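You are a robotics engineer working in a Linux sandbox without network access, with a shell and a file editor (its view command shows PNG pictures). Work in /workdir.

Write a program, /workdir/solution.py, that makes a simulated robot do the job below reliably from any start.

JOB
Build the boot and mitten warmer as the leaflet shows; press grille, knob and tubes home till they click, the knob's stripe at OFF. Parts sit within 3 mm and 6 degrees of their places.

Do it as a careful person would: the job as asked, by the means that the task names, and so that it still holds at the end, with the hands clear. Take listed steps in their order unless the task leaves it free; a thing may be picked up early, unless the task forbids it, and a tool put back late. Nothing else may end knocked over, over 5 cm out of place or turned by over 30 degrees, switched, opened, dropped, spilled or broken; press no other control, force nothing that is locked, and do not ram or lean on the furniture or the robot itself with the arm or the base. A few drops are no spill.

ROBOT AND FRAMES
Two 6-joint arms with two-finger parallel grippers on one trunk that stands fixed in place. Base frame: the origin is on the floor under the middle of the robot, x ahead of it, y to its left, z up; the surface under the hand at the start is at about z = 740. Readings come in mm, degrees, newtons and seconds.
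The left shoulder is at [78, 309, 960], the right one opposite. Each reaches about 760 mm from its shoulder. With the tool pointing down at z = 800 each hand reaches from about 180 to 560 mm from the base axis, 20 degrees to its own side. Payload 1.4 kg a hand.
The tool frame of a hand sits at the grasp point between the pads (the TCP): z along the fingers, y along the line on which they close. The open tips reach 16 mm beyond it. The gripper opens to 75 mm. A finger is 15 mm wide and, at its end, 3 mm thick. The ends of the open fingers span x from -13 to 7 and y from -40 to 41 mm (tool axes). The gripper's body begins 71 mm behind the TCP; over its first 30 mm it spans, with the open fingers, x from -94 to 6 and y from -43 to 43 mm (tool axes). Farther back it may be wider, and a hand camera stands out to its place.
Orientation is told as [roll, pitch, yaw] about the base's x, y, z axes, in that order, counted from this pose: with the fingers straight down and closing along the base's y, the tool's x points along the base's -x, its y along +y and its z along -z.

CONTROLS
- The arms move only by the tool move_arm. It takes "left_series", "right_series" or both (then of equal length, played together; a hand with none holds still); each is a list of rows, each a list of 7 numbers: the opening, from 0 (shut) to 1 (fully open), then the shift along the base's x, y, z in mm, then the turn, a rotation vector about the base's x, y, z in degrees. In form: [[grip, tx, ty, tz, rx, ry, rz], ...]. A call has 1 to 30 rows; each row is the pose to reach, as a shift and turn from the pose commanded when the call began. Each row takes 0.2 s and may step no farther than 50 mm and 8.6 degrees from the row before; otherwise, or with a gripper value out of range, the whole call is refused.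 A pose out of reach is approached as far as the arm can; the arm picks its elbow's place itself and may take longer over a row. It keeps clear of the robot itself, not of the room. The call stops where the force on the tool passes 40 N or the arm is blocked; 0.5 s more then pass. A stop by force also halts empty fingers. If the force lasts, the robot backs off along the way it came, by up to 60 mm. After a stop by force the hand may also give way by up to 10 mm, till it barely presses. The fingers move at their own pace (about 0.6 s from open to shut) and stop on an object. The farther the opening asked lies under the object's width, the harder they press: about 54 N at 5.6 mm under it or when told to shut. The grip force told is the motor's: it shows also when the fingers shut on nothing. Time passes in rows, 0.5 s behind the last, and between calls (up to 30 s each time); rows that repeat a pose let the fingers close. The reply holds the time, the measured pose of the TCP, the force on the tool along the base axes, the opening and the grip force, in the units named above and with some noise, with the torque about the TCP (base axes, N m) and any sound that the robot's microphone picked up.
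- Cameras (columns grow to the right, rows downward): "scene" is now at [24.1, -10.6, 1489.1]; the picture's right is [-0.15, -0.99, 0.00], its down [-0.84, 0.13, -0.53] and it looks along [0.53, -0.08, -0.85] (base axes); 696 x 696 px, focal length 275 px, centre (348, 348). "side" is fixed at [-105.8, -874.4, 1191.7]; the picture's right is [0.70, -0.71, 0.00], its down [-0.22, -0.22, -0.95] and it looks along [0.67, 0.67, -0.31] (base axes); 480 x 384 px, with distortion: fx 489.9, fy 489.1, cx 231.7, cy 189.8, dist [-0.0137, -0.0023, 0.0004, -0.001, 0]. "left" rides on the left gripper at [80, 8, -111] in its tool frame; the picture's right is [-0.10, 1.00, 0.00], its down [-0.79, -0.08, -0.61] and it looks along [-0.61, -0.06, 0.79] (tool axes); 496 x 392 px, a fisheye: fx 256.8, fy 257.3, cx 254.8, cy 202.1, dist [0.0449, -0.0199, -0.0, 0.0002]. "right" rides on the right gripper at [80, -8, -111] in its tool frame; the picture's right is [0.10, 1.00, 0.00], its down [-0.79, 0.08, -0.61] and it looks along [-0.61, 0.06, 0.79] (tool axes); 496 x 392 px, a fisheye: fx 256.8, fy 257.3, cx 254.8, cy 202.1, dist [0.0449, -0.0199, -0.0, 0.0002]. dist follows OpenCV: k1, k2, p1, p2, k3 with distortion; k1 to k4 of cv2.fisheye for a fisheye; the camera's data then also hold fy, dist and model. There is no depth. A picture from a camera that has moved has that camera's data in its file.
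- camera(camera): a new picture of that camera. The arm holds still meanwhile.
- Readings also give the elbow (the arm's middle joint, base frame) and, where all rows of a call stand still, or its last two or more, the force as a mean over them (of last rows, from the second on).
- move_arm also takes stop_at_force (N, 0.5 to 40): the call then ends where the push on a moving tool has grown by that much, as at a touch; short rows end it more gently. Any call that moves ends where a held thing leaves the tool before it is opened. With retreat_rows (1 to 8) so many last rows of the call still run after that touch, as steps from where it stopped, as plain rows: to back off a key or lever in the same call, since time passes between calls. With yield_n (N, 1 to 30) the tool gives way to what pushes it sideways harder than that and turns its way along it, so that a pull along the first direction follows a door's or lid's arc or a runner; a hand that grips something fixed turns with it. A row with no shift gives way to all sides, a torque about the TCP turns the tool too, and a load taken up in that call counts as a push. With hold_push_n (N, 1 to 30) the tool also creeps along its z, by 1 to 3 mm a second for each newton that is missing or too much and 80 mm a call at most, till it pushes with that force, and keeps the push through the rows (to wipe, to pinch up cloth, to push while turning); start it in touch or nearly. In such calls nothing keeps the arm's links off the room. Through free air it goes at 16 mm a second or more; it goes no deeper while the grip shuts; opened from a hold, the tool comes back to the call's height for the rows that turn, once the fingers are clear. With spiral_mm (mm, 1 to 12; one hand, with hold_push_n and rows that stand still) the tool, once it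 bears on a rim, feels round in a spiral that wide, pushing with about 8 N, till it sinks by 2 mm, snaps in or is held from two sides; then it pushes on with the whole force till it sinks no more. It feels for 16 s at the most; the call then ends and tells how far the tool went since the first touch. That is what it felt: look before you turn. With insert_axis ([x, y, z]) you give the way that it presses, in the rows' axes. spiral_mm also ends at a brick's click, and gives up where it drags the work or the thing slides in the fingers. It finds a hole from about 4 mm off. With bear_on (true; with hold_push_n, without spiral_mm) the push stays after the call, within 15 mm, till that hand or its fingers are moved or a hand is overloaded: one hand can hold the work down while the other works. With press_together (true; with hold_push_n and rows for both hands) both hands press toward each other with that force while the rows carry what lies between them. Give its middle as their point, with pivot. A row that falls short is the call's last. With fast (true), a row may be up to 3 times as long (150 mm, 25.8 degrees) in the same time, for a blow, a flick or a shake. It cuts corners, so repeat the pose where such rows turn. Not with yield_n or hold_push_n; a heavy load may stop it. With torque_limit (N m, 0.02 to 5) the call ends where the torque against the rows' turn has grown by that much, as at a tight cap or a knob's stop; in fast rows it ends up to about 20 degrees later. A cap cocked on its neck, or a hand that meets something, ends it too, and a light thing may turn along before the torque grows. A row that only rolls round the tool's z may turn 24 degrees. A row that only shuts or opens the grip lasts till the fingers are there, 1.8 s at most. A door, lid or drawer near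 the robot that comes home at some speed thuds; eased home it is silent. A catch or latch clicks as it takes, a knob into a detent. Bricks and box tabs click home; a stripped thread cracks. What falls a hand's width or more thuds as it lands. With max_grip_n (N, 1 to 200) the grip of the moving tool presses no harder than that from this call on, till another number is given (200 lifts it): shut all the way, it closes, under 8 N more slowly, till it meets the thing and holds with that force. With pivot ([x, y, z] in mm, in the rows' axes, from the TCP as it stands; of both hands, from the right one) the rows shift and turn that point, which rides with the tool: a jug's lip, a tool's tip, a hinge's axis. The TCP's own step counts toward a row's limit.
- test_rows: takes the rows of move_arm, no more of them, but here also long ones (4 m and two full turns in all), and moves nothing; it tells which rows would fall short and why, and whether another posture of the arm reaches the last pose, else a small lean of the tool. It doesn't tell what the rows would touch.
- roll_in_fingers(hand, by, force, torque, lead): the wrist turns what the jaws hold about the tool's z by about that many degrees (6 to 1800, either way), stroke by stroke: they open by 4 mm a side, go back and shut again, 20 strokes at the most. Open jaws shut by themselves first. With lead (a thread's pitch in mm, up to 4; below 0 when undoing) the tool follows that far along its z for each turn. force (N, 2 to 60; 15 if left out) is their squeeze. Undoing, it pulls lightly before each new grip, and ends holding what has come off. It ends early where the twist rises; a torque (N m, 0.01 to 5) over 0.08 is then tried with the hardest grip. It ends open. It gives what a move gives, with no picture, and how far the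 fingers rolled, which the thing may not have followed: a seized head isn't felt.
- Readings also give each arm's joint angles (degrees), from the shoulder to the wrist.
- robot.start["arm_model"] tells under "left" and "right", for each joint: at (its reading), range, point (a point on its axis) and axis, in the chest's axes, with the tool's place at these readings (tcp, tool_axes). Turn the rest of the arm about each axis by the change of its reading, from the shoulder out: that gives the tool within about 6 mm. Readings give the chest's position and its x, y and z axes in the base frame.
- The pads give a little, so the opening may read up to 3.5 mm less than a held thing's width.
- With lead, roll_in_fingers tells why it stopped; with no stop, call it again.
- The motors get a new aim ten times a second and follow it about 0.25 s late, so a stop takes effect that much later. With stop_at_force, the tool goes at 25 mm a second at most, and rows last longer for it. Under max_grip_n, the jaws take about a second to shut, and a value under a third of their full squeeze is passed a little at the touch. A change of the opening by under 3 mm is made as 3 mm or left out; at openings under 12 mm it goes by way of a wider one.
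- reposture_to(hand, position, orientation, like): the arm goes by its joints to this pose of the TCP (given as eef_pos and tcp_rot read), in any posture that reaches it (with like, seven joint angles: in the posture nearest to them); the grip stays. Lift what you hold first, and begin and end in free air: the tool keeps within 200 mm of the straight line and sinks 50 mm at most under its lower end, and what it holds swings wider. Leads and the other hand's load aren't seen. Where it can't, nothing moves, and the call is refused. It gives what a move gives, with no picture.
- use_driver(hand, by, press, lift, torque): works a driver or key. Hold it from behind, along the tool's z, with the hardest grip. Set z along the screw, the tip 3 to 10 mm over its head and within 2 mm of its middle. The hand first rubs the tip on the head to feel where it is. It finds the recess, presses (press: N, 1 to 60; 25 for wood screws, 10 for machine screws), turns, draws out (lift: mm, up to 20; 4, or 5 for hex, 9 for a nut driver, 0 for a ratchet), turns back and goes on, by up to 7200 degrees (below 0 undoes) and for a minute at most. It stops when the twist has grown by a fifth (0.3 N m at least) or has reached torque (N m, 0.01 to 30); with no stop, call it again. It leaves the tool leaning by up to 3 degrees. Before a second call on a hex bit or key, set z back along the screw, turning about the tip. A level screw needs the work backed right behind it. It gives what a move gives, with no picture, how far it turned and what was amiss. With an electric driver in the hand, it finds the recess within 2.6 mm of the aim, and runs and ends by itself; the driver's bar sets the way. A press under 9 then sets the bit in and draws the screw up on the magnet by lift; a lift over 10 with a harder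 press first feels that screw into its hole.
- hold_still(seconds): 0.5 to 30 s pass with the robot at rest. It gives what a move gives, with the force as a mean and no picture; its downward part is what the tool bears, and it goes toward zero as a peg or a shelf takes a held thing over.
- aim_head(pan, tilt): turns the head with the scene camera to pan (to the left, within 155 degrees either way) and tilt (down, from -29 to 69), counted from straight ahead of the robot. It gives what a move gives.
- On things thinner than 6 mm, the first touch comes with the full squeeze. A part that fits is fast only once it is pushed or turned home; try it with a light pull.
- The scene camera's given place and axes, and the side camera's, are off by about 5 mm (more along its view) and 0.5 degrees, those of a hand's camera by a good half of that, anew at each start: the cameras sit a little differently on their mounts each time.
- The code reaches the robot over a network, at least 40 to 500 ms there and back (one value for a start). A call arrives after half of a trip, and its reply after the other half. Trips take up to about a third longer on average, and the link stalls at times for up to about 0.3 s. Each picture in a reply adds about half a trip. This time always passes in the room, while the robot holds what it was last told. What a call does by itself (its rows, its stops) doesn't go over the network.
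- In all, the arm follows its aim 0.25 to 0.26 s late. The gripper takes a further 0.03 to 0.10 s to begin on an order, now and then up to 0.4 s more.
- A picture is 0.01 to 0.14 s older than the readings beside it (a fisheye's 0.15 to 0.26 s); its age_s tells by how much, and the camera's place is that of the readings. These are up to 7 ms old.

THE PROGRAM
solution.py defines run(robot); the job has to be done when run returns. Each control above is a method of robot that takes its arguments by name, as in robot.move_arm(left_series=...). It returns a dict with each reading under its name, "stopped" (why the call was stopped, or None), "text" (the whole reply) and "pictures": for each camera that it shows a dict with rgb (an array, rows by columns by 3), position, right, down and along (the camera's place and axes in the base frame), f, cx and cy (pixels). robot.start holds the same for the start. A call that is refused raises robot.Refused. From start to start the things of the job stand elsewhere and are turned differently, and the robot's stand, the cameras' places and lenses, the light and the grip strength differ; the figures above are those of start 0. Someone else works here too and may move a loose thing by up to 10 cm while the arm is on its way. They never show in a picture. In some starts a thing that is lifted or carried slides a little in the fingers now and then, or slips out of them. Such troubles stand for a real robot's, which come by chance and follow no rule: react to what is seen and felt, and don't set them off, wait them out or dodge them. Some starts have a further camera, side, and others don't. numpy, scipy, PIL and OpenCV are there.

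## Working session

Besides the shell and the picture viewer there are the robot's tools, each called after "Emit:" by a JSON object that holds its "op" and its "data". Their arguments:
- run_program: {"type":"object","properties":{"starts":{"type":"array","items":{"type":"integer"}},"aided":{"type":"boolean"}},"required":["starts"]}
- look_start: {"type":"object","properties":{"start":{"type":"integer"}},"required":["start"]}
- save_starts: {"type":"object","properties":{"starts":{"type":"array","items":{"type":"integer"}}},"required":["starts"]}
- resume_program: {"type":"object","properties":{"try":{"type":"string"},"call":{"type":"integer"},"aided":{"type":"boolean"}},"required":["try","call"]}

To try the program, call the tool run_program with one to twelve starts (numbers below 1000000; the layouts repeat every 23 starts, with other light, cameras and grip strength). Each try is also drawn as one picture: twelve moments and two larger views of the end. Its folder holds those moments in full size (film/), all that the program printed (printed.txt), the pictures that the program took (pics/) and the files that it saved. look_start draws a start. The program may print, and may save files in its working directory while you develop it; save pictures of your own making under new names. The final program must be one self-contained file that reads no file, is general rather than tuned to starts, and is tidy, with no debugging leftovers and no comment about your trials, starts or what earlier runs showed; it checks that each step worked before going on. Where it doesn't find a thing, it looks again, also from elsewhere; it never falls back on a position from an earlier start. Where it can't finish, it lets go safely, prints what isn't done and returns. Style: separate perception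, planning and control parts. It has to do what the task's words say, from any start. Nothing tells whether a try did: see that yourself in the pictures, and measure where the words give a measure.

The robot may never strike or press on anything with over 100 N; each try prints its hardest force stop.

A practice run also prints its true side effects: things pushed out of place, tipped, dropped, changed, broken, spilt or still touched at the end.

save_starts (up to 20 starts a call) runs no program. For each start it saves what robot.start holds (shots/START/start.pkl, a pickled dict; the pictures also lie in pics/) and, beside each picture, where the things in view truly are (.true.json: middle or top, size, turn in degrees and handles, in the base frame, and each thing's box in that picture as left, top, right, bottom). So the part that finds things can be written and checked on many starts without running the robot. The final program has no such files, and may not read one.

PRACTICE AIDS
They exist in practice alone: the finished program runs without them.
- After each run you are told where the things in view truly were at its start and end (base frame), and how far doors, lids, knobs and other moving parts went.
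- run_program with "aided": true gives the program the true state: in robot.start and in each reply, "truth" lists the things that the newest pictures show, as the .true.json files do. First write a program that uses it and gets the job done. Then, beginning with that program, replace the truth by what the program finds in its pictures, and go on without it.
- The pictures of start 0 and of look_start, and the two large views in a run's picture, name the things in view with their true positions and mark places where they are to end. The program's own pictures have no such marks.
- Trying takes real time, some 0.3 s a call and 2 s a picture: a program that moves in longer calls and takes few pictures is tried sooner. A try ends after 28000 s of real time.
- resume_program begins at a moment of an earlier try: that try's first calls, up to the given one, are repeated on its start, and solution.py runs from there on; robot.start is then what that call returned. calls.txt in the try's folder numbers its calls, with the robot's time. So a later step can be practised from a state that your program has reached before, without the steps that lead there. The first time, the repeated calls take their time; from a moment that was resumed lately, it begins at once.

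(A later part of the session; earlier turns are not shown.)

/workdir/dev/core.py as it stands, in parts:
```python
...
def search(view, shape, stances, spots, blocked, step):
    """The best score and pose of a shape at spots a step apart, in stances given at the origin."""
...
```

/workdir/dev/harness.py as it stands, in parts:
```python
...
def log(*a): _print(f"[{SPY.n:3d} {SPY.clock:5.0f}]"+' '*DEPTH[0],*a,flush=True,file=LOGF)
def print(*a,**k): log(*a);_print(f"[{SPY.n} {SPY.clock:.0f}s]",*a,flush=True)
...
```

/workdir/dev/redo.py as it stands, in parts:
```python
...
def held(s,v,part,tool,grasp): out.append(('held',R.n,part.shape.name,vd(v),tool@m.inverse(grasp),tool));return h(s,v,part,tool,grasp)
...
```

```bash
cd /workdir; r(){ awk -v a=$2 -v b=$3 '{n=substr($0,2,3)+0; if(n>=a&&n<=b)print}' runs/$1/log.txt | grep -v "measure: \|route" | cut -c1-180; }; r 030_start3 420 541; echo; r 030_start5 375 400
```

```text
[423   891]  look: left base True sup 0.90 vis 0.24 moved 1.4mm 0.2d surprise 1.4 
[423   891]  next_move: boot nozzle left cost 3.2 sure True from [279. -18. 775.] lean 35 roll -0 to (-111.0, 38.0) lean 35 hold -0 open 57 
[427   901]  look: left base False  
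[429   906]  grip: width 43.4 at [0.5 0.  8.9] ax -35.1 0.0 
[432   910]  look: left base False  
[432   910]  measure_held: sup 0.80 vis 0.57 moved 1.1mm 1.5d at [0.8 0.1 7.8] ax -33.6 0.1 ERR [0.6 2.5 1.3] tilt est 2 true 1 
[432   910]  fit 
[436   918]   look: left base True sup 0.92 vis 0.38 moved 0.5mm 0.2d surprise 1.0 
[436   918]   measure_held: sup 0.84 vis 0.58 moved 1.3mm 1.8d at [1.7 0.2 9.4] ax -33.3 0.2 ERR [-0.1  0.2  0.7] tilt est 1 true 2 
[436   918]   measure_seated: long tube True sup 0.84 vis 0.35 moved 0.7mm 0.4d lean 0.4 ERR [ 1.  -0.9 -0.5] tilt est 0 true 0 
[438   923]   steer: aim [0. 0.] F 0.0 h -4.5 circ 0 -> [-1.1  0.8 -5.4] w 43.4 
[439   926]   steer: aim [-1.1  0.8] F 0.0 h -12.5 circ 0 -> [-0.7  1.1 -9. ] w 43.4 
[440   929]   TEXT move_arm None pop
[440   929]   steer: aim [0. 0.] F 0.0 h -13.5 circ 0.8 -> [  1.   -0.3 -10.1] w 43.4 
[440   929]   seek: True 
[440   929] Setback: the long tube has come loose.
[440   929] clear_hands 
[443   932]  look: left base True sup 0.87 vis 0.30 moved 1.3mm 0.3d surprise 2.2 
[443   932]  measure_held: sup 0.79 vis 0.59 moved 1.6mm 2.0d at [1.7 0.  9.9] ax -33.1 0.0 ERR [ 0.5 -0.2  0.5] tilt est 1 true 1 
[443   932]  put_down 
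[446   937]   look: left base False  
[446   937]   measure_held: sup 0.81 vis 0.60 moved 2.5mm 2.0d at [ 1.4  0.2 11.3] ax -33.1 0.1 ERR [ 2.6  0.8 -0.7] tilt est 1 true 2 
[451   947]   let_go:  
[451   947] put_right 
[451   947]  righting_move: long tube left cost 2.9 sure True from [586. 102. 842.] lean 24 roll 0 to (-111.0, 38.0) lean 24 hold 0 open 44 
[454   953]  look: left base True sup 0.93 vis 0.36 moved 1.9mm 0.2d surprise 2.1 
[454   953]  measure_seated: long tube True sup 0.90 vis 0.69 moved 1.8mm 0.1d lean 0.1 ERR [ 0.1 -0.7  0.3] tilt est 0 true 0 
[458   958]  look: left base True sup 0.89 vis 0.42 moved 0.9mm 0.2d surprise 1.9 
[458   958]  measure_seated: long tube True sup 0.97 vis 0.60 moved 3.0mm 0.4d lean 0.4 ERR [ 0.1 -0.7  1.5] tilt est 0 true 0 
[460   964]  grip: width 30.7 at [ 1.2 -0.   7.9] ax 23.8 0.0 
[461   966]  steer: aim [0. 0.] F 2.0 h -16.8 circ 0 -> [ -0.8  -0.7 -16.3] w 30.7 
[462   970]  TEXT move_arm None snap
[462   970]  steer: aim [-0.8 -0.7] F 21.0 h -16.3 circ 0 -> [  0.1  -0.1 -18.6] w 30.7 
[462   970]  press_home: press: True 
[464   972]  let_go:  
[466   974]  look: left base True sup 0.90 vis 0.41 moved 1.0mm 0.2d surprise 1.2 
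[466   974]  measure_seated: long tube True sup 0.95 vis 0.52 moved 0.7mm 0.3d lean 0.3 ERR [-0.  -0.4  0.1] tilt est 0 true 0 
[466   974] supply ======== boot nozzle (real 1077s, 97 pics)
[466   974]  next_move: boot nozzle left cost 3.0 sure True from [399. 401. 774.] lean 35 roll 0 to (-111.0, 38.0) lean 35 hold -0 open 57 
[469   981]  look: left base False  
[469   981]  next_move: boot nozzle left cost 3.0 sure True from [398. 400. 775.] lean 35 roll -0 to (-111.0, 38.0) lean 35 hold -0 open 57 
[473   989]  look: left base False  
[476   996]  grip: width 44.2 at [1.  0.  7.7] ax 35.0 0.0 
[479   999]  look: left base False  
[479   999]  measure_held: sup 0.92 vis 0.63 moved 1.5mm 2.0d at [1.7 0.5 6.5] ax 33.0 0.1 ERR [ 1.1 -0.1  5. ] tilt est 2 true 0 
[479   999]  fit 
[483  1008]   look: left base False  
[483  1008]   measure_held: sup 0.84 vis 0.66 moved 3.1mm 2.2d at [ 1.1  0.2 10.8] ax 32.8 0.2 ERR [2.1 0.8 0.3] tilt est 1 true 2 
[483  1008]   measure_seated: long tube None sup 0.00 vis 0.00 moved 0.0mm 0.0d lean 0.3 ERR [-0.  -0.4  0.1] tilt est 0 true 0 
[485  1013]   steer: aim [ 0. -0.] F 0.0 h -4.5 circ 0 -> [ 0.9 -0.1 -1.8] w 44.2 
[486  1017]   TEXT move_arm None pop
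[486  1017]   steer: aim [ 0. -0.] F 0.0 h -4.5 circ 0.8 -> [-1.1  1.2 -8.6] w 44.2 
[487  1019]   steer: aim [-1.1  1.2] F 0.0 h -12.5 circ 0 -> [ -1.9   1.1 -12.7] w 44.2 
[487  1019]   seek: True 
[487  1019] Setback: the long tube has come loose.
[487  1019] clear_hands 
[490  1022]  look: left base False  
[490  1022]  measure_held: sup 0.80 vis 0.66 moved 1.6mm 0.4d at [ 0.3  0.  12.2] ax 32.5 -0.1 ERR [ 2.2  0.4 -1.1] tilt est 1 true 2 
[490  1022]  put_down 
[493  1027]   look: left base False  
[493  1027]   measure_held: sup 0.83 vis 0.68 moved 1.0mm 0.5d at [-0.1 -0.1 13.1] ax 32.2 -0.4 ERR [ 0.4  3.3 -1.1] tilt est 0 true 3 
[498  1037]   let_go:  
[498  1037] put_right 
[498  1037]  righting_move: long tube left cost 3.7 sure True from [586. 103. 842.] lean 48 roll 0 to (-111.0, 38.0) lean 48 hold 0 open 44 
[501  1042]  look: left base True sup 0.98 vis 0.33 moved 2.0mm 0.3d surprise 2.2 
[501  1042]  measure_seated: long tube True sup 0.73 vis 0.75 moved 2.1mm 0.0d lean 0.0 ERR [ 0.7 -0.7  0.6] tilt est 0 true 0 
[505  1049]  look: left base True sup 0.97 vis 0.44 moved 0.6mm 0.0d surprise 0.7 
[505  1049]  measure_seated: long tube True sup 0.90 vis 0.72 moved 1.3mm 0.6d lean 0.6 ERR [ 0.4  0.  -0.3] tilt est 1 true 0 
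[508  1056]  grip: width 31.0 at [ 2.  -0.   8.6] ax -48.0 -0.0 
[509  1058]  steer: aim [0. 0.] F 2.0 h -18.7 circ 0 -> [ -0.6   0.5 -19. ] w 31.0 
[510  1062]  TEXT move_arm None snap
[510  1062]  steer: aim [-0.6  0.5] F 21.0 h -19.0 circ 0 -> [ -1.3   0.2 -20.6] w 31.0 
[510  1062]  press_home: press: True 
[512  1065]  let_go:  
[514  1066]  look: left base True sup 0.98 vis 0.45 moved 0.4mm 0.1d surprise 1.0 
[514  1066]  measure_seated: long tube True sup 0.90 vis 0.72 moved 0.1mm 0.2d lean 0.2 ERR [ 0.4 -0.4 -0.5] tilt est 0 true 0 
[514  1066] supply ======== boot nozzle (real 1190s, 106 pics)
[514  1066]  next_move: boot nozzle left cost 3.1 sure True from [280. 399. 774.] lean 40 roll 0 to (-111.0, 38.0) lean 40 hold -0 open 57 
[517  1072]  look: left base False  
[517  1072]  next_move: boot nozzle left cost 3.1 sure True from [280. 395. 776.] lean 40 roll 0 to (-111.0, 38.0) lean 40 hold -0 open 57 
[521  1081]  look: left base False  
[523  1086]  grip: width 44.4 at [-0.3 -0.   7.5] ax -40.0 -0.0 
[526  1090]  look: left base False  
[526  1090]  measure_held: sup 0.89 vis 0.60 moved 0.2mm 1.7d at [-0.3 -0.1  7.6] ax -38.3 0.0 ERR [2.8 0.4 0.6] tilt est 2 true 0 
[526  1090]  fit 
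[530  1099]   look: left base True sup 0.90 vis 0.34 moved 0.8mm 0.2d surprise 1.3 
[530  1099]   measure_held: sup 0.92 vis 0.57 moved 0.2mm 0.7d at [-0.2  0.1  7.5] ax -39.3 -0.0 ERR [ 0.6 -0.4  0.2] tilt est 2 true 2 
[530  1099]   measure_seated: long tube True sup 0.87 vis 0.55 moved 0.3mm 0.1d lean 0.1 ERR [ 0.7 -0.6 -0.5] tilt est 0 true 0 
[532  1104]   steer: aim [0. 0.] F 0.0 h -4.5 circ 0 -> [-0.8  0.3 -3.7] w 44.4 
[533  1107]   steer: aim [-0.8  0.3] F 0.0 h -12.5 circ 0 -> [ -1.    0.6 -13.7] w 44.4 
[533  1107]   seek: True 
[535  1110]   let_go:  
[537  1111]   look: left base True sup 0.97 vis 0.17 moved 2.2mm 0.4d surprise 1.6 
[537  1111]   measure_seated: boot nozzle True sup 0.80 vis 0.78 moved 0.8mm 0.3d lean 0.1 ERR [ 0.9 -0.5  0.3] tilt est 0 true 0 
[537  1111] inspect 
[540  1116]  look: left base True sup 0.99 vis 0.60 moved 0.5mm 0.1d surprise 1.0 
[540  1116]  measure_seated: impeller None sup 0.00 vis 0.00 moved 0.0mm 0.0d lean 0.0 ERR [ 0.5 -1.  -0. ] tilt est 0 true 0 
[540  1116]  measure_seated: grille True sup 1.00 vis 0.76 moved 0.3mm 0.1d lean 0.0 ERR [ 0.5 -0.   0.5] tilt est 0 true 0 
[540  1116]  measure_seated: knob True sup 0.98 vis 1.00 moved 0.3mm 0.1d lean 0.0 ERR [-0.4  0.1  0.5] tilt est 0 true 0 yaw err -1.2 
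[540  1116]  measure_seated: cartridge True sup 1.00 vis 0.38 moved 0.8mm 0.2d lean 0.0 ERR [0.4 0.  0. ] tilt est 0 true 0 
[540  1116]  measure_seated: cartridge True sup 1.00 vis 0.38 moved 1.0mm 0.2d lean 0.0 ERR [ 0.5 -0.3  0. ] tilt est 0 true 0 
[540  1116]  measure_seated: short tube True sup 0.85 vis 0.33 moved 1.5mm 0.9d lean 0.9 ERR [-1.3 -0.1 -0.2] tilt est 1 true 0 
[540  1116]  measure_seated: short tube True sup 0.85 vis 0.34 moved 1.8mm 1.2d lean 1.2 ERR [-1.8  1.1 -0.3] tilt est 1 true 0 
[540  1116]  measure_seated: mitten nozzle True sup 0.97 vis 0.74 moved 1.2mm 0.2d lean 0.2 ERR [ 0.2 -1.1  1. ] tilt est 0 true 0 
[540  1116]  measure_seated: mitten nozzle True sup 1.00 vis 0.74 moved 1.4mm 0.2d lean 0.1 ERR [-0.3  0.3  1.3] tilt est 0 true 0 
[540  1116]  measure_seated: long tube None sup 1.00 vis 0.08 moved 0.2mm 0.0d lean 0.1 ERR [ 0.7 -0.6 -0.5] tilt est 0 true 0 
[540  1116]  measure_seated: long tube None sup 1.00 vis 0.11 moved 0.4mm 0.1d lean 0.3 ERR [-1.1  0.2 -0.5] tilt est 0 true 0 
[540  1116]  measure_seated: boot nozzle None sup 0.00 vis 0.00 moved 0.0mm 0.0d lean 0.3 ERR [-1.4  1.5  0.3] tilt est 0 true 0 
[540  1116]  measure_seated: boot nozzle None sup 0.00 vis 0.00 moved 0.0mm 0.0d lean 0.1 ERR [ 0.9 -0.5  0.3] tilt est 0 true 0 
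[540  1116] clear_hands 
[541  1120] UNDONE [] real 1255s cpu 85s pics 112

[377   785]  look: right base False  
[377   785]  next_move: boot nozzle right cost 2.6 sure True from [ 428. -371.  777.] lean 35 roll -0 to (111.0, 38.0) lean 35 hold -0 open 57 
[381   794]  look: right base False  
[383   799]  grip: width 43.6 at [-0.8 -0.   8.6] ax -34.9 -0.0 
[386   802]  look: right base False  
[386   802]  measure_held: sup 0.91 vis 0.56 moved 1.1mm 1.4d at [-1.7 -0.3  8.2] ax -33.5 0.1 ERR [-0.8  0.4  0.7] tilt est 2 true 0 
[386   802]  fit 
[390   810]   look: right base True sup 0.88 vis 0.44 moved 1.5mm 0.2d surprise 1.6 
[390   810]   measure_held: sup 0.79 vis 0.56 moved 1.1mm 1.1d at [-1.1 -0.2  7.6] ax -34.1 0.7 ERR [-0.9  0.1 -0.4] tilt est 1 true 3 
[390   810]   measure_seated: long tube True sup 0.73 vis 0.49 moved 0.1mm 0.1d lean 0.1 ERR [-0.1 -0.4 -0.5] tilt est 0 true 0 
[392   815]   steer: aim [0. 0.] F 0.0 h -4.5 circ 0 -> [-1.   0.9 -2.4] w 43.6 
[393   819]   steer: aim [0. 0.] F 0.0 h -4.5 circ 0.8 -> [ 0.2 -0.1 -2.1] w 43.6 
[394   822]   TEXT move_arm None pop
[394   822]   steer: aim [0. 0.] F 0.0 h -4.5 circ 1.2 -> [-0.2 -0.4 -4.2] w 43.6 
[395   825]   steer: aim [-0.2 -0.4] F 0.0 h -12.5 circ 0 -> [ 0.5 -0.9 -6.7] w 43.6 
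[395   825]   seek: False 
[396   828]   steer: aim [ 0.5 -0.9] F 0.0 h 12.0 circ 0 -> [ 0.7 -1.5 15.1] w 43.6 
[398   829]   look: right base True sup 0.91 vis 0.44 moved 0.8mm 0.2d surprise 1.1 
[398   829]   measure_held: sup 0.81 vis 0.56 moved 1.0mm 0.3d at [-1.2 -0.4  7.8] ax -35.1 0.2 ERR [-0.3  0.2 -0.6] tilt est 0 true 1 
[398   829]   measure_seated: long tube True sup 0.82 vis 0.56 moved 0.4mm 0.1d lean 0.1 ERR [-0.1  1.  -1.3] tilt est 0 true 0 
[398   829] Setback: the long tube has come loose.
[398   829] clear_hands 
```

```bash
cd /workdir; r(){ awk -v a=$2 -v b=$3 '{n=substr($0,2,3)+0; if(n>=a&&n<=b)print}' runs/$1/log.txt | grep -v "measure: \|route" | cut -c1-180; }; r 030_start31 400 547
```

```text
[402   770]  look: right base False  
[402   770]  next_move: boot nozzle right cost 2.5 sure True from [ 311. -275.  777.] lean 30 roll -1 to (111.0, 38.0) lean 30 hold -0 open 57 
[406   777]  look: right base False  
[408   782]  grip: width 44.5 at [ 0.1 -0.   7. ] ax -30.1 -0.0 
[411   785]  look: right base False  
[411   785]  measure_held: sup 0.86 vis 0.58 moved 1.0mm 1.3d at [ 0.6 -0.2  6.1] ax -28.8 -0.0 ERR [ 0.3 -1.1  1.8] tilt est 3 true 0 
[411   785]  fit 
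[415   792]   look: right base True sup 0.98 vis 0.41 moved 1.5mm 0.2d surprise 2.0 
[415   792]   measure_held: sup 0.80 vis 0.52 moved 0.2mm 0.1d at [ 0.3 -0.   6.9] ax -30.2 -0.1 ERR [-0.9 -1.  -0.2] tilt est 2 true 3 
[415   792]   measure_seated: long tube True sup 0.76 vis 0.46 moved 0.3mm 0.2d lean 0.2 ERR [-1.  -0.3 -0.6] tilt est 0 true 0 
[417   797]   steer: aim [0. 0.] F 0.0 h -4.5 circ 0 -> [ 0.1  1.1 -1. ] w 44.5 
[418   801]   steer: aim [0. 0.] F 0.0 h -4.5 circ 0.8 -> [-0.5  0.1 -2.8] w 44.5 
[419   804]   steer: aim [-0.5  0.1] F 0.0 h -12.5 circ 0 -> [ 0.9  0.3 -7.3] w 44.5 
[420   807]   steer: aim [0. 0.] F 0.0 h -11.8 circ 1.2 -> [ 0.8  0.  -8.7] w 44.5 
[420   807]   seek: False 
[421   809]   steer: aim [0.8 0. ] F 0.0 h 12.0 circ 0 -> [ 1.6  0.9 16.7] w 44.5 
[423   810]   look: right base True sup 0.89 vis 0.42 moved 0.7mm 0.1d surprise 1.0 
[423   810]   measure_held: sup 0.92 vis 0.46 moved 0.8mm 0.6d at [0.8 0.  6.7] ax -29.7 -0.5 ERR [-1.6 -1.5  0.1] tilt est 1 true 1 
[423   810]   measure_seated: long tube True sup 0.83 vis 0.53 moved 0.3mm 0.2d lean 0.2 ERR [-1.1 -0.2 -0.5] tilt est 0 true 0 
[425   816]   steer: aim [0. 0.] F 0.0 h -4.5 circ 0 -> [ 0.5 -0.3 -1.1] w 44.5 
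[426   819]   steer: aim [0. 0.] F 0.0 h -4.5 circ 0.8 -> [ 0.5 -0.6 -2.4] w 44.5 
[427   822]   steer: aim [0. 0.] F 0.0 h -4.5 circ 1.2 -> [-0.   0.4 -1.2] w 44.5 
[427   822]   seek: False 
[428   824]   steer: aim [-0.   0.4] F 0.0 h 12.0 circ 0 -> [ 0.1  0.8 16.3] w 44.5 
[430   826]   look: right base True sup 0.95 vis 0.41 moved 1.1mm 0.2d surprise 1.8 
[430   826]   measure_held: sup 0.81 vis 0.47 moved 0.4mm 0.8d at [ 0.5 -0.1  7. ] ax -30.5 -0.7 ERR [-0.9 -1.  -0.5] tilt est 0 true 1 
[430   826]   measure_seated: long tube True sup 0.81 vis 0.53 moved 0.2mm 0.2d lean 0.2 ERR [-1.1 -0.2 -0.5] tilt est 0 true 0 
[432   831]   steer: aim [1.5 3.7] F 0.0 h -4.5 circ 0 -> [ 2.6  4.7 -0.1] w 44.5 
[433   834]   steer: aim [1.5 3.7] F 0.0 h -4.5 circ 0.8 -> [ 1.7  5.5 -0.3] w 44.5 
[434   838]   steer: aim [1.5 3.7] F 0.0 h -4.5 circ 1.2 -> [ 2.3  5.1 -0.6] w 44.5 
[434   838]   seek: False 
[435   840]   steer: aim [2.3 5.1] F 0.0 h 12.0 circ 0 -> [ 2.4  6.4 16.4] w 44.5 
[437   841]   look: right base True sup 0.91 vis 0.42 moved 0.2mm 0.1d surprise 0.3 
[437   841]   measure_held: sup 0.87 vis 0.47 moved 0.5mm 0.8d at [0.5 0.  7. ] ax -29.9 -0.8 ERR [-1.4 -0.9 -0.6] tilt est 1 true 1 
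[437   841]   measure_seated: long tube True sup 0.80 vis 0.59 moved 0.3mm 0.2d lean 0.2 ERR [-1.  -0.3 -0.4] tilt est 0 true 0 
[439   846]   steer: aim [-1.5 -3.7] F 0.0 h -4.5 circ 0 -> [-0.1 -3.3 -0.4] w 44.5 
[440   850]   steer: aim [-1.5 -3.7] F 0.0 h -4.5 circ 0.8 -> [-0.3 -2.2 -1.1] w 44.5 
[441   853]   TEXT move_arm None pop
[441   853]   steer: aim [-1.5 -3.7] F 0.0 h -4.5 circ 1.2 -> [ 0.1 -4.  -3.4] w 44.5 
[442   856]   steer: aim [ 0.1 -4. ] F 0.0 h -12.5 circ 0 -> [ -0.1  -3.  -13.8] w 44.5 
[442   856]   seek: True 
[442   856] Setback: the long tube has come loose.
[442   856] clear_hands 
[445   859]  look: right base True sup 0.96 vis 0.42 moved 1.1mm 0.1d surprise 2.5 
[445   859]  measure_held: sup 0.90 vis 0.45 moved 0.7mm 0.6d at [0.7 0.  6.7] ax -30.3 -0.6 ERR [-1.4 -1.2 -0.9] tilt est 1 true 2 
[445   859]  put_down 
[448   865]   look: right base False  
[448   865]   measure_held: sup 0.85 vis 0.59 moved 0.5mm 0.4d at [ 0.2 -0.3  7.4] ax -29.8 0.3 ERR [-1.4 -1.2 -0.3] tilt est 1 true 2 
[453   874]   let_go:  
[453   874] put_right 
[453   874]  righting_move: long tube right cost 2.4 sure True from [491. -14. 842.] lean 18 roll 0 to (111.0, 38.0) lean 18 hold 1 open 44 
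[456   879]  look: right base True sup 0.93 vis 0.46 moved 2.6mm 0.1d surprise 2.5 
[456   879]  measure_seated: long tube True sup 0.78 vis 0.67 moved 0.7mm 0.2d lean 0.2 ERR [-0.8 -0.9 -0.9] tilt est 0 true 0 
[460   884]  look: right base True sup 0.92 vis 0.30 moved 1.6mm 0.2d surprise 2.4 
[460   884]  measure_seated: long tube True sup 0.89 vis 0.65 moved 2.0mm 0.4d lean 0.4 ERR [-1.1 -0.4  0.4] tilt est 0 true 0 
[462   889]  grip: width 30.5 at [-0.4  0.   7.8] ax 17.9 -0.0 
[463   890]  steer: aim [0. 0.] F 2.0 h -17.4 circ 0 -> [  0.4  -1.4 -17.7] w 30.5 
[464   895]  TEXT move_arm None snap
[464   895]  steer: aim [ 0.4 -1.4] F 21.0 h -17.7 circ 0 -> [  0.2  -1.  -19.5] w 30.5 
[464   895]  press_home: press: True 
[466   897]  let_go:  
[468   898]  look: right base True sup 0.88 vis 0.28 moved 1.1mm 0.3d surprise 1.6 
[468   898]  measure_seated: long tube True sup 0.91 vis 0.58 moved 0.7mm 0.3d lean 0.3 ERR [-1.4  0.5 -0.2] tilt est 0 true 0 
[468   898] supply ======== boot nozzle (real 1020s, 98 pics)
[468   898]  next_move: boot nozzle right cost 2.7 sure True from [ 360. -340.  774.] lean 30 roll 0 to (111.0, 38.0) lean 30 hold -0 open 57 
[471   905]  look: right base False  
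[471   905]  next_move: boot nozzle right cost 2.7 sure True from [ 359. -338.  776.] lean 30 roll 0 to (111.0, 38.0) lean 30 hold -0 open 57 
[475   912]  look: right base False  
[477   917]  grip: width 44.5 at [ 0.4 -0.   9. ] ax 29.9 0.0 
[480   920]  look: right base False  
[480   920]  measure_held: sup 0.89 vis 0.61 moved 1.7mm 0.3d at [0.1 0.1 7.3] ax 29.8 -0.3 ERR [-2.2  0.5  3. ] tilt est 1 true 0 
[480   920]  fit 
[484   927]   look: right base False  
[484   927]   measure_held: sup 0.99 vis 0.61 moved 4.0mm 5.6d at [ 0.2 -0.4  5. ] ax 35.5 -0.2 ERR [-1.6 -0.8  5.5] tilt est 6 true 1 
[484   927]   measure_seated: long tube None sup 0.00 vis 0.00 moved 0.0mm 0.0d lean 0.3 ERR [-1.4  0.5 -0.2] tilt est 0 true 0 
[486   932]   steer: aim [-0.  0.] F 0.0 h -4.5 circ 0 -> [2.4 0.5 4.6] w 44.5 
[487   935]   steer: aim [-0.  0.] F 0.0 h 0.1 circ 0.8 -> [ 0.7 -0.5  4.2] w 44.5 
[488   939]   TEXT move_arm None pop
[488   939]   steer: aim [-0.  0.] F 0.0 h 0.1 circ 1.2 -> [-0.7 -0.4 -1. ] w 44.5 
[489   942]   steer: aim [-0.7 -0.4] F 0.0 h -12.5 circ 0 -> [-0.4  0.2 -8.9] w 44.5 
[489   942]   seek: False 
[490   944]   steer: aim [-0.4  0.2] F 0.0 h 12.0 circ 0 -> [-1.6 -0.4  5.4] w 44.5 
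[492   945]   look: right base False  
[492   945]   measure_held: sup 0.85 vis 0.59 moved 0.3mm 0.6d at [ 0.2 -0.6  4.8] ax 36.2 -0.2 ERR [-1.8  0.   5.1] tilt est 1 true 6 
[492   945]   measure_seated: long tube None sup 0.00 vis 0.00 moved 0.0mm 0.0d lean 0.3 ERR [-1.4 -0.5 -1.2] tilt est 0 true 0 
[492   945] Setback: the long tube has come loose.
[492   945] clear_hands 
[495   948]  look: right base False  
[495   948]  measure_held: sup 0.89 vis 0.60 moved 0.1mm 0.3d at [ 0.1 -0.6  4.8] ax 35.9 -0.4 ERR [-2.3  0.1  4.9] tilt est 1 true 6 
[495   948]  put_down 
[498   953]   look: right base False  
[498   953]   measure_held: sup 0.81 vis 0.61 moved 0.3mm 0.2d at [-0.7  0.5  9.7] ax 30.9 0.3 ERR [-3.3 -0.4  1.2] tilt est 4 true 5 
[503   962]   let_go:  
[503   962] put_right 
[503   962]  righting_move: long tube right cost 2.7 sure True from [492. -15. 842.] lean 36 roll -0 to (111.0, 38.0) lean 36 hold 0 open 44 
[506   967]  look: right base True sup 0.94 vis 0.49 moved 1.5mm 0.2d surprise 1.6 
[506   967]  measure_seated: long tube True sup 0.75 vis 0.63 moved 1.1mm 0.2d lean 0.2 ERR [-1.2 -0.6 -0.5] tilt est 0 true 0 
[510   973]  look: right base True sup 0.92 vis 0.42 moved 1.2mm 0.2d surprise 1.8 
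[510   973]  measure_seated: long tube True sup 0.95 vis 0.64 moved 0.8mm 0.2d lean 0.2 ERR [-1.1 -0.9 -0.7] tilt est 0 true 0 
[513   980]  grip: width 30.5 at [-0.3 -0.   7.5] ax -36.0 0.0 
[514   982]  steer: aim [0. 0.] F 2.0 h -18.9 circ 0 -> [ -0.2   0.2 -18.5] w 30.5 
[515   986]  TEXT move_arm None snap
[515   986]  steer: aim [-0.2  0.2] F 21.0 h -18.5 circ 0 -> [ -0.5   0.4 -20.1] w 30.5 
[515   986]  press_home: press: True 
[517   988]  let_go:  
[519   990]  look: right base True sup 0.92 vis 0.41 moved 0.8mm 0.3d surprise 1.6 
[519   990]  measure_seated: long tube True sup 0.96 vis 0.66 moved 0.3mm 0.2d lean 0.2 ERR [-1.  -0.2 -0.7] tilt est 0 true 0 
[519   990] supply ======== boot nozzle (real 1132s, 108 pics)
[519   990]  next_move: boot nozzle right cost 2.7 sure True from [ 320. -439.  774.] lean 35 roll 0 to (111.0, 38.0) lean 35 hold -0 open 57 
[522   994]  look: right base False  
[522   994]  next_move: boot nozzle right cost 2.7 sure True from [ 319. -441.  776.] lean 35 roll -0 to (111.0, 38.0) lean 35 hold -0 open 57 
[526  1002]  look: right base False  
[528  1008]  grip: width 44.0 at [-0.   0.   7.6] ax -35.1 -0.0 
[531  1010]  look: right base False  
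[531  1010]  measure_held: sup 0.87 vis 0.58 moved 0.3mm 2.3d at [-0.2  0.1  7.8] ax -32.8 0.3 ERR [-2.   1.3  1.6] tilt est 2 true 1 
[531  1010]  fit 
[535  1017]   look: right base True sup 0.85 vis 0.26 moved 1.2mm 0.6d surprise 1.9 
[535  1017]   measure_held: sup 0.84 vis 0.58 moved 0.7mm 1.3d at [-0.1 -0.4  8.1] ax -34.0 0.6 ERR [-1.9 -0.4 -0.2] tilt est 2 true 3 
[535  1017]   measure_seated: long tube True sup 0.77 vis 0.51 moved 0.3mm 0.2d lean 0.2 ERR [-1.1  0.2 -0.5] tilt est 0 true 0 
[537  1023]   steer: aim [0. 0.] F 0.0 h -4.5 circ 0 -> [-0.5 -0.4 -6.8] w 44.0 
[538  1025]   steer: aim [-0.5 -0.4] F 0.0 h -12.5 circ 0 -> [ -0.1  -0.8 -14.7] w 44.0 
[538  1025]   seek: True 
[540  1028]   let_go:  
[542  1029]   look: right base False  
[542  1029]   measure_seated: boot nozzle True sup 0.78 vis 0.80 moved 1.0mm 0.3d lean 0.2 ERR [-1.3  0.5  0.3] tilt est 0 true 0 
[542  1029] inspect 
[546  1038]  look: left base True sup 0.96 vis 0.62 moved 0.8mm 0.2d surprise 1.0 
[546  1038]  measure_seated: impeller None sup 0.00 vis 0.00 moved 0.0mm 0.0d lean 0.0 ERR [-0. -0. -0.] tilt est 0 true 0 
[546  1038]  measure_seated: grille True sup 1.00 vis 0.53 moved 0.2mm 0.1d lean 0.0 ERR [-0.  -0.   0.5] tilt est 0 true 0 
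[546  1038]  measure_seated: knob True sup 0.98 vis 1.00 moved 0.4mm 0.1d lean 0.0 ERR [-1.  -0.   0.5] tilt est 0 true 0 yaw err -1.2 
[546  1038]  measure_seated: cartridge True sup 1.00 vis 0.39 moved 0.7mm 0.1d lean 0.0 ERR [ 0.  0. -0.] tilt est 0 true 0 
[546  1038]  measure_seated: cartridge True sup 1.00 vis 0.40 moved 0.4mm 0.1d lean 0.0 ERR [-0. -0. -0.] tilt est 0 true 0 
[546  1038]  measure_seated: short tube True sup 0.92 vis 0.20 moved 0.2mm 0.2d lean 0.2 ERR [-0.1  0.2  0. ] tilt est 0 true 0 
[546  1038]  measure_seated: short tube True sup 0.86 vis 0.35 moved 1.9mm 1.2d lean 1.2 ERR [-1.9  0.5 -0.3] tilt est 1 true 0 
[546  1038]  measure_seated: mitten nozzle True sup 1.00 vis 0.44 moved 1.1mm 0.2d lean 0.1 ERR [-0.2 -0.9  1.5] tilt est 0 true 0 
[546  1038]  measure_seated: mitten nozzle True sup 0.94 vis 0.72 moved 0.8mm 0.2d lean 0.3 ERR [-0.3  0.4  1. ] tilt est 0 true 0 
[546  1038]  measure_seated: long tube True sup 0.96 vis 0.32 moved 0.2mm 0.1d lean 0.1 ERR [-0.8  0.1 -0.5] tilt est 0 true 0 
[546  1038]  measure_seated: long tube True sup 0.94 vis 0.29 moved 0.1mm 0.0d lean 0.0 ERR [ 0.1 -0.1 -0.5] tilt est 0 true 0 
[546  1038]  measure_seated: boot nozzle None sup 0.67 vis 0.11 moved 0.3mm 0.0d lean 0.2 ERR [-0.  -1.5  0.3] tilt est 0 true 0 
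[546  1038]  measure_seated: boot nozzle True sup 0.90 vis 0.75 moved 0.5mm 0.1d lean 0.2 ERR [-1.3  0.5  0.3] tilt est 0 true 0 
[546  1038] clear_hands 
[547  1041] UNDONE [] real 1190s cpu 76s pics 114
```

```bash
cd /workdir/dev; cat > rid.py <<'E'
import re,glob,sys,numpy as np
def vec(s): return np.array([float(x) for x in s.split()])
for pat in sys.argv[1:]:
 for d in sorted(glob.glob(f'/workdir/runs/{pat}*')):
    kind=None;line='';held=tube=None
    for l in open(d+'/log.txt'):
        m=re.search(r'======== (\w+)',l)
        if m: kind=m[1]
        if 'put_right' in l: kind=None
        if kind not in('mitten','boot'): continue
        m=re.search(r'measure_held.* ax (\S+) .*ERR \[(.*)\] tilt est (\d+) true (\d+)',l)
        if m: held=(vec(m[2]),m[1],m[3],m[4]);tube=None
        m=re.search(r'measure_seated: \w+ tube (\w+).*lean (\S+) ERR \[(.*)\]',l)
        if m: tube=(vec(m[3]),m[1],m[2])
        m=re.search(r'steer: aim \[(.*?)\] F \S+ h (\S+) circ (\S+) -> \[(.*)\]',l)
        if m:
            o=vec(m[4])
            if not line:
                e=held[0]-(tube[0] if tube else 0);t=o[:2]-e[:2]
                line=f"{d[-11:]:11} {l[1:4]} {kind[:4]} ax {float(held[1]):4.0f} tilt {held[2]}/{held[3]} tube {tube[1] if tube else '-':5} {tube[2] if tube else '-'} ez {e[2]:4.1f} true off {np.hypot(*t):.1f} read {np.hypot(*o[:2]):.1f}:"
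            line+=f" {'c' if float(m[3]) else 's' if m[2]=='-12.5' else ''}{o[2]:.1f}"
        if 'pop' in l and line: line+=' POP'
        if 'seek:' in l: print(line,l.split()[-1]);line=''
        if 'seek:' in l: skip=True
        if line and ' h 12' in l: line=''
E
python rid.py 026 027 028 030
```

```text
026_start62 384 boot ax  -55 tilt 1/0 tube True  0.2 ez -0.1 true off 0.4 read 1.3: -3.2 s-11.9 True
026_start62 386 boot ax  -55 tilt 1/0 tube True  0.2 ez -0.1 true off 7.0 read 7.3: -13.3 -16.4 -3.5 s-12.1 True
027_start62 478 boot ax  -58 tilt 1/2 tube True  0.5 ez -0.6 true off 1.4 read 1.1: -4.9 s-11.8 True
/028_start0 204 mitt ax  -25 tilt 1/1 tube True  0.2 ez -0.1 true off 1.5 read 2.2: -2.5 s-10.4 True
/028_start0 222 mitt ax  -35 tilt 1/1 tube None  0.7 ez -1.2 true off 1.2 read 1.2: -4.0 s-10.9 True
/028_start0 308 boot ax  -35 tilt 2/2 tube True  1.0 ez -0.6 true off 1.1 read 0.1: -2.5 c-2.1 c-2.5 False
/028_start0 314 boot ax  -33 tilt 3/1 tube True  0.7 ez  0.1 true off 2.3 read 0.6: -5.2 s-11.3 True
/028_start0 333 boot ax  -45 tilt 2/2 tube True  1.4 ez  3.9 true off 2.3 read 1.3: -1.6 c-0.8 c-4.8 s-10.1 True
028_start11 385 mitt ax  -44 tilt 0/0 tube True  0.2 ez -3.1 true off 1.9 read 0.7: -12.7 s-18.2 True
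028_start11 404 mitt ax  -46 tilt 0/0 tube True  0.1 ez -1.4 true off 1.4 read 1.1: -6.0 s-10.2 True
028_start11 488 boot ax  -47 tilt 1/2 tube True  0.5 ez  0.4 true off 0.3 read 0.4: -4.7 s-16.4 True
028_start11 507 boot ax  -52 tilt 0/1 tube True  0.5 ez -0.9 true off 1.6 read 1.5: -4.0 s-14.5 True
028_start18 209 mitt ax  -26 tilt 2/3 tube True  0.2 ez -0.8 true off 0.9 read 0.4: -3.9 s-11.9 True
028_start18 229 mitt ax  -34 tilt 0/1 tube True  0.1 ez -2.0 true off 3.8 read 1.6: -1.0 c-2.2 c-2.5 False
028_start18 235 mitt ax  -35 tilt 1/1 tube True  0.3 ez -1.3 true off 1.9 read 1.2: -4.7 s-11.6 True
028_start18 318 boot ax  -21 tilt 2/3 tube True  0.1 ez  0.7 true off 1.0 read 0.7: -5.3 s-14.0 True
028_start18 337 boot ax  -40 tilt 1/2 tube True  0.5 ez -0.2 true off 0.9 read 0.5: -7.7 s-11.4 True
028_start20 275 mitt ax  -26 tilt 1/2 tube True  0.2 ez -0.7 true off 1.0 read 0.8: -6.2 s-14.3 True
028_start20 294 mitt ax  -50 tilt 2/1 tube True  0.4 ez  0.2 true off 2.3 read 0.7: -4.2 s-9.8 True
028_start20 377 boot ax  -42 tilt 1/2 tube True  0.2 ez  0.3 true off 0.9 read 1.7: -8.3 s-11.9 True
028_start20 412 boot ax  -25 tilt 1/2 tube True  0.1 ez  0.9 true off 0.8 read 1.2: -3.6 s-9.5 True
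/030_start2 282 mitt ax   10 tilt 1/0 tube None  0.2 ez  0.7 true off 1.0 read 0.5: -7.1 s-12.9 True
/030_start2 307 mitt ax  -25 tilt 2/2 tube True  0.2 ez -0.1 true off 1.7 read 1.6: -1.5 c-3.1 s-12.0 True
/030_start2 415 boot ax   15 tilt 2/3 tube None  0.2 ez -0.3 true off 0.4 read 0.9: -6.5 s-12.5 True
/030_start2 439 boot ax  -40 tilt 2/3 tube True  0.2 ez  0.7 true off 1.1 read 0.8: -10.0 s-14.9 True
/030_start3 263 mitt ax   16 tilt 1/1 tube None  0.1 ez  2.0 true off 0.5 read 0.8: -2.3 c-5.0 s-12.9 True
/030_start3 287 mitt ax  -35 tilt 1/1 tube True  0.2 ez -0.4 true off 0.8 read 1.3: -3.3 s-8.9 c-13.0 s-10.1 True
/030_start3 414 boot ax  -24 tilt 1/3 tube True  0.3 ez  1.0 true off 1.5 read 0.9: -5.2 s-12.8 True
/030_start3 438 boot ax  -33 tilt 1/2 tube True  0.4 ez  1.2 true off 0.3 read 1.4: -5.4 s-9.0 POP c-10.1 True
/030_start3 485 boot ax   33 tilt 1/2 tube None  0.3 ez  0.2 true off 1.8 read 0.9: -1.8 POP c-8.6 s-12.7 True
/030_start3 532 boot ax  -39 tilt 2/2 tube True  0.1 ez  0.7 true off 0.7 read 0.9: -3.7 s-13.7 True
030_start31 239 mitt ax  -15 tilt 1/3 tube True  0.3 ez -0.8 true off 1.3 read 1.3: -5.7 s-13.3 True
030_start31 263 mitt ax  -40 tilt 1/1 tube None  0.1 ez -0.7 true off 1.2 read 1.0: -4.8 s-11.5 True
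030_start31 393 boot ax  -19 tilt 1/2 tube True  0.2 ez -0.5 true off 1.5 read 0.6: -4.6 s-12.5 True
030_start31 417 boot ax  -30 tilt 2/3 tube True  0.2 ez  0.4 true off 1.8 read 1.1: -1.0 c-2.8 s-7.3 c-8.7 False
030_start31 425 boot ax  -30 tilt 1/1 tube True  0.2 ez  0.6 true off 1.4 read 0.6: -1.1 c-2.4 c-1.2 False
030_start31 432 boot ax  -30 tilt 0/1 tube True  0.2 ez  0.0 true off 6.0 read 5.4: -0.1 c-0.3 c-0.6 False
030_start31 439 boot ax  -30 tilt 1/1 tube True  0.2 ez -0.2 true off 2.7 read 3.3: -0.4 c-1.1 POP c-3.4 s-13.8 True
030_start31 486 boot ax   36 tilt 6/1 tube None  0.3 ez  5.7 true off 3.2 read 2.5: 4.6 c4.2 POP c-1.0 s-8.9 False
030_start31 537 boot ax  -34 tilt 2/3 tube True  0.2 ez  0.3 true off 0.4 read 0.6: -6.8 s-14.7 True
/030_start5 263 mitt ax  -36 tilt 1/1 tube True  0.3 ez -0.6 true off 0.4 read 1.0: -4.7 s-7.0 c-10.5 s-7.4 c-10.9 s-11.7 True
/030_start5 290 mitt ax  -41 tilt 1/1 tube True  0.5 ez -0.7 true off 1.3 read 1.2: -4.8 s-11.3 True
/030_start5 392 boot ax  -34 tilt 1/3 tube True  0.1 ez  0.1 true off 0.4 read 1.3: -2.4 c-2.1 POP c-4.2 s-6.7 False
/030_start5 444 boot ax   30 tilt 1/1 tube None  0.3 ez  4.3 true off 0.4 read 0.2: -4.1 s-11.4 True
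/030_start5 468 boot ax  -51 tilt 2/2 tube True  0.1 ez  0.4 true off 0.8 read 0.1: -7.1 s-15.2 True
/030_start6 300 mitt ax    9 tilt 1/1 tube None  0.6 ez  0.6 true off 1.2 read 0.6: -4.8 s-14.9 True
/030_start6 325 mitt ax    7 tilt 0/0 tube None  0.2 ez -0.2 true off 0.6 read 0.8: -4.7 s-11.8 True
/030_start6 428 boot ax  -14 tilt 2/4 tube True  0.1 ez  0.5 true off 2.4 read 1.1: -5.0 s-12.6 True
/030_start6 452 boot ax  -35 tilt 2/2 tube True  0.4 ez  0.6 true off 2.7 read 1.9: -1.2 c-6.8 s-13.3 True
/030_start7 251 mitt ax    9 tilt 0/0 tube None  0.1 ez  1.0 true off 0.1 read 0.8: -4.5 s-12.9 True
/030_start7 276 mitt ax   14 tilt 1/0 tube None  0.7 ez -1.0 true off 1.4 read 0.2: -3.4 s-12.5 True
/030_start7 399 boot ax  -15 tilt 1/2 tube True  0.1 ez -0.1 true off 0.3 read 0.4: -6.0 s-13.8 True
/030_start7 423 boot ax  -35 tilt 1/2 tube True  0.4 ez  0.4 true off 0.4 read 0.2: -4.4 s-11.9 True
```

```bash
cd /workdir; ls; wc -l src/*.py; ls runs | tail -20; cat build.py; cat dev/ed.py
```

```text
build.py
cal.pkl
cal2.pkl
cases
dev
montage.py
old
pics
runs
shots
solution.py
src
start0
t1.py
t10.py
t11.py
t12.py
t2.py
t3.py
t4.py
t5.py
t6.py
t7.py
t8.py
t9.py
view
   212 src/a_geometry.py
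   159 src/b_robot.py
   388 src/c_kit.py
   121 src/d_calibration.py
   363 src/e_vision.py
   402 src/f_perception.py
   413 src/g_planning.py
   218 src/h_control.py
   561 src/i_job.py
  2837 total
023_start58
023_start62
024_start44
024_start55
024_start58
024_start62
025_start62
026_start62
027_start62
028_start0
028_start11
028_start18
028_start20
029_start20
030_start2
030_start3
030_start31
030_start5
030_start6
030_start7
import glob,sys
src=''.join(open(f).read() for f in sorted(glob.glob('/workdir/src/[a-z]_*.py')))
open('/workdir/dev/core.py','w').write(src)
if len(sys.argv)>1:
    extra='' if sys.argv[1]=='final' else ''.join(open(f).read() for f in ['/workdir/dev/harness.py']+sys.argv[1:])
    open('/workdir/solution.py','w').write(src+extra)
def sub(f,a,b,n=1):
    f=f if '/' in f else [x for x in __import__('glob').glob('/workdir/src/*.py') if x.split('/')[-1].startswith(f)][0]
    s=open(f).read();assert s.count(a)>=1,(f,a);assert n==0 or s.count(a)==n,(f,a,s.count(a));open(f,'w').write(s.replace(a,b))
def cut(f,a,b,new):
    """replace from the start of a up to (not including) b"""
    f=f if '/' in f else [x for x in __import__('glob').glob('/workdir/src/*.py') if x.split('/')[-1].startswith(f)][0]
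    s=open(f).read();assert s.count(a)==1,(f,a,s.count(a));i=s.index(a);j=s.index(b,i+len(a)) if b else len(s);open(f,'w').write(s[:i]+new+s[j:])
```

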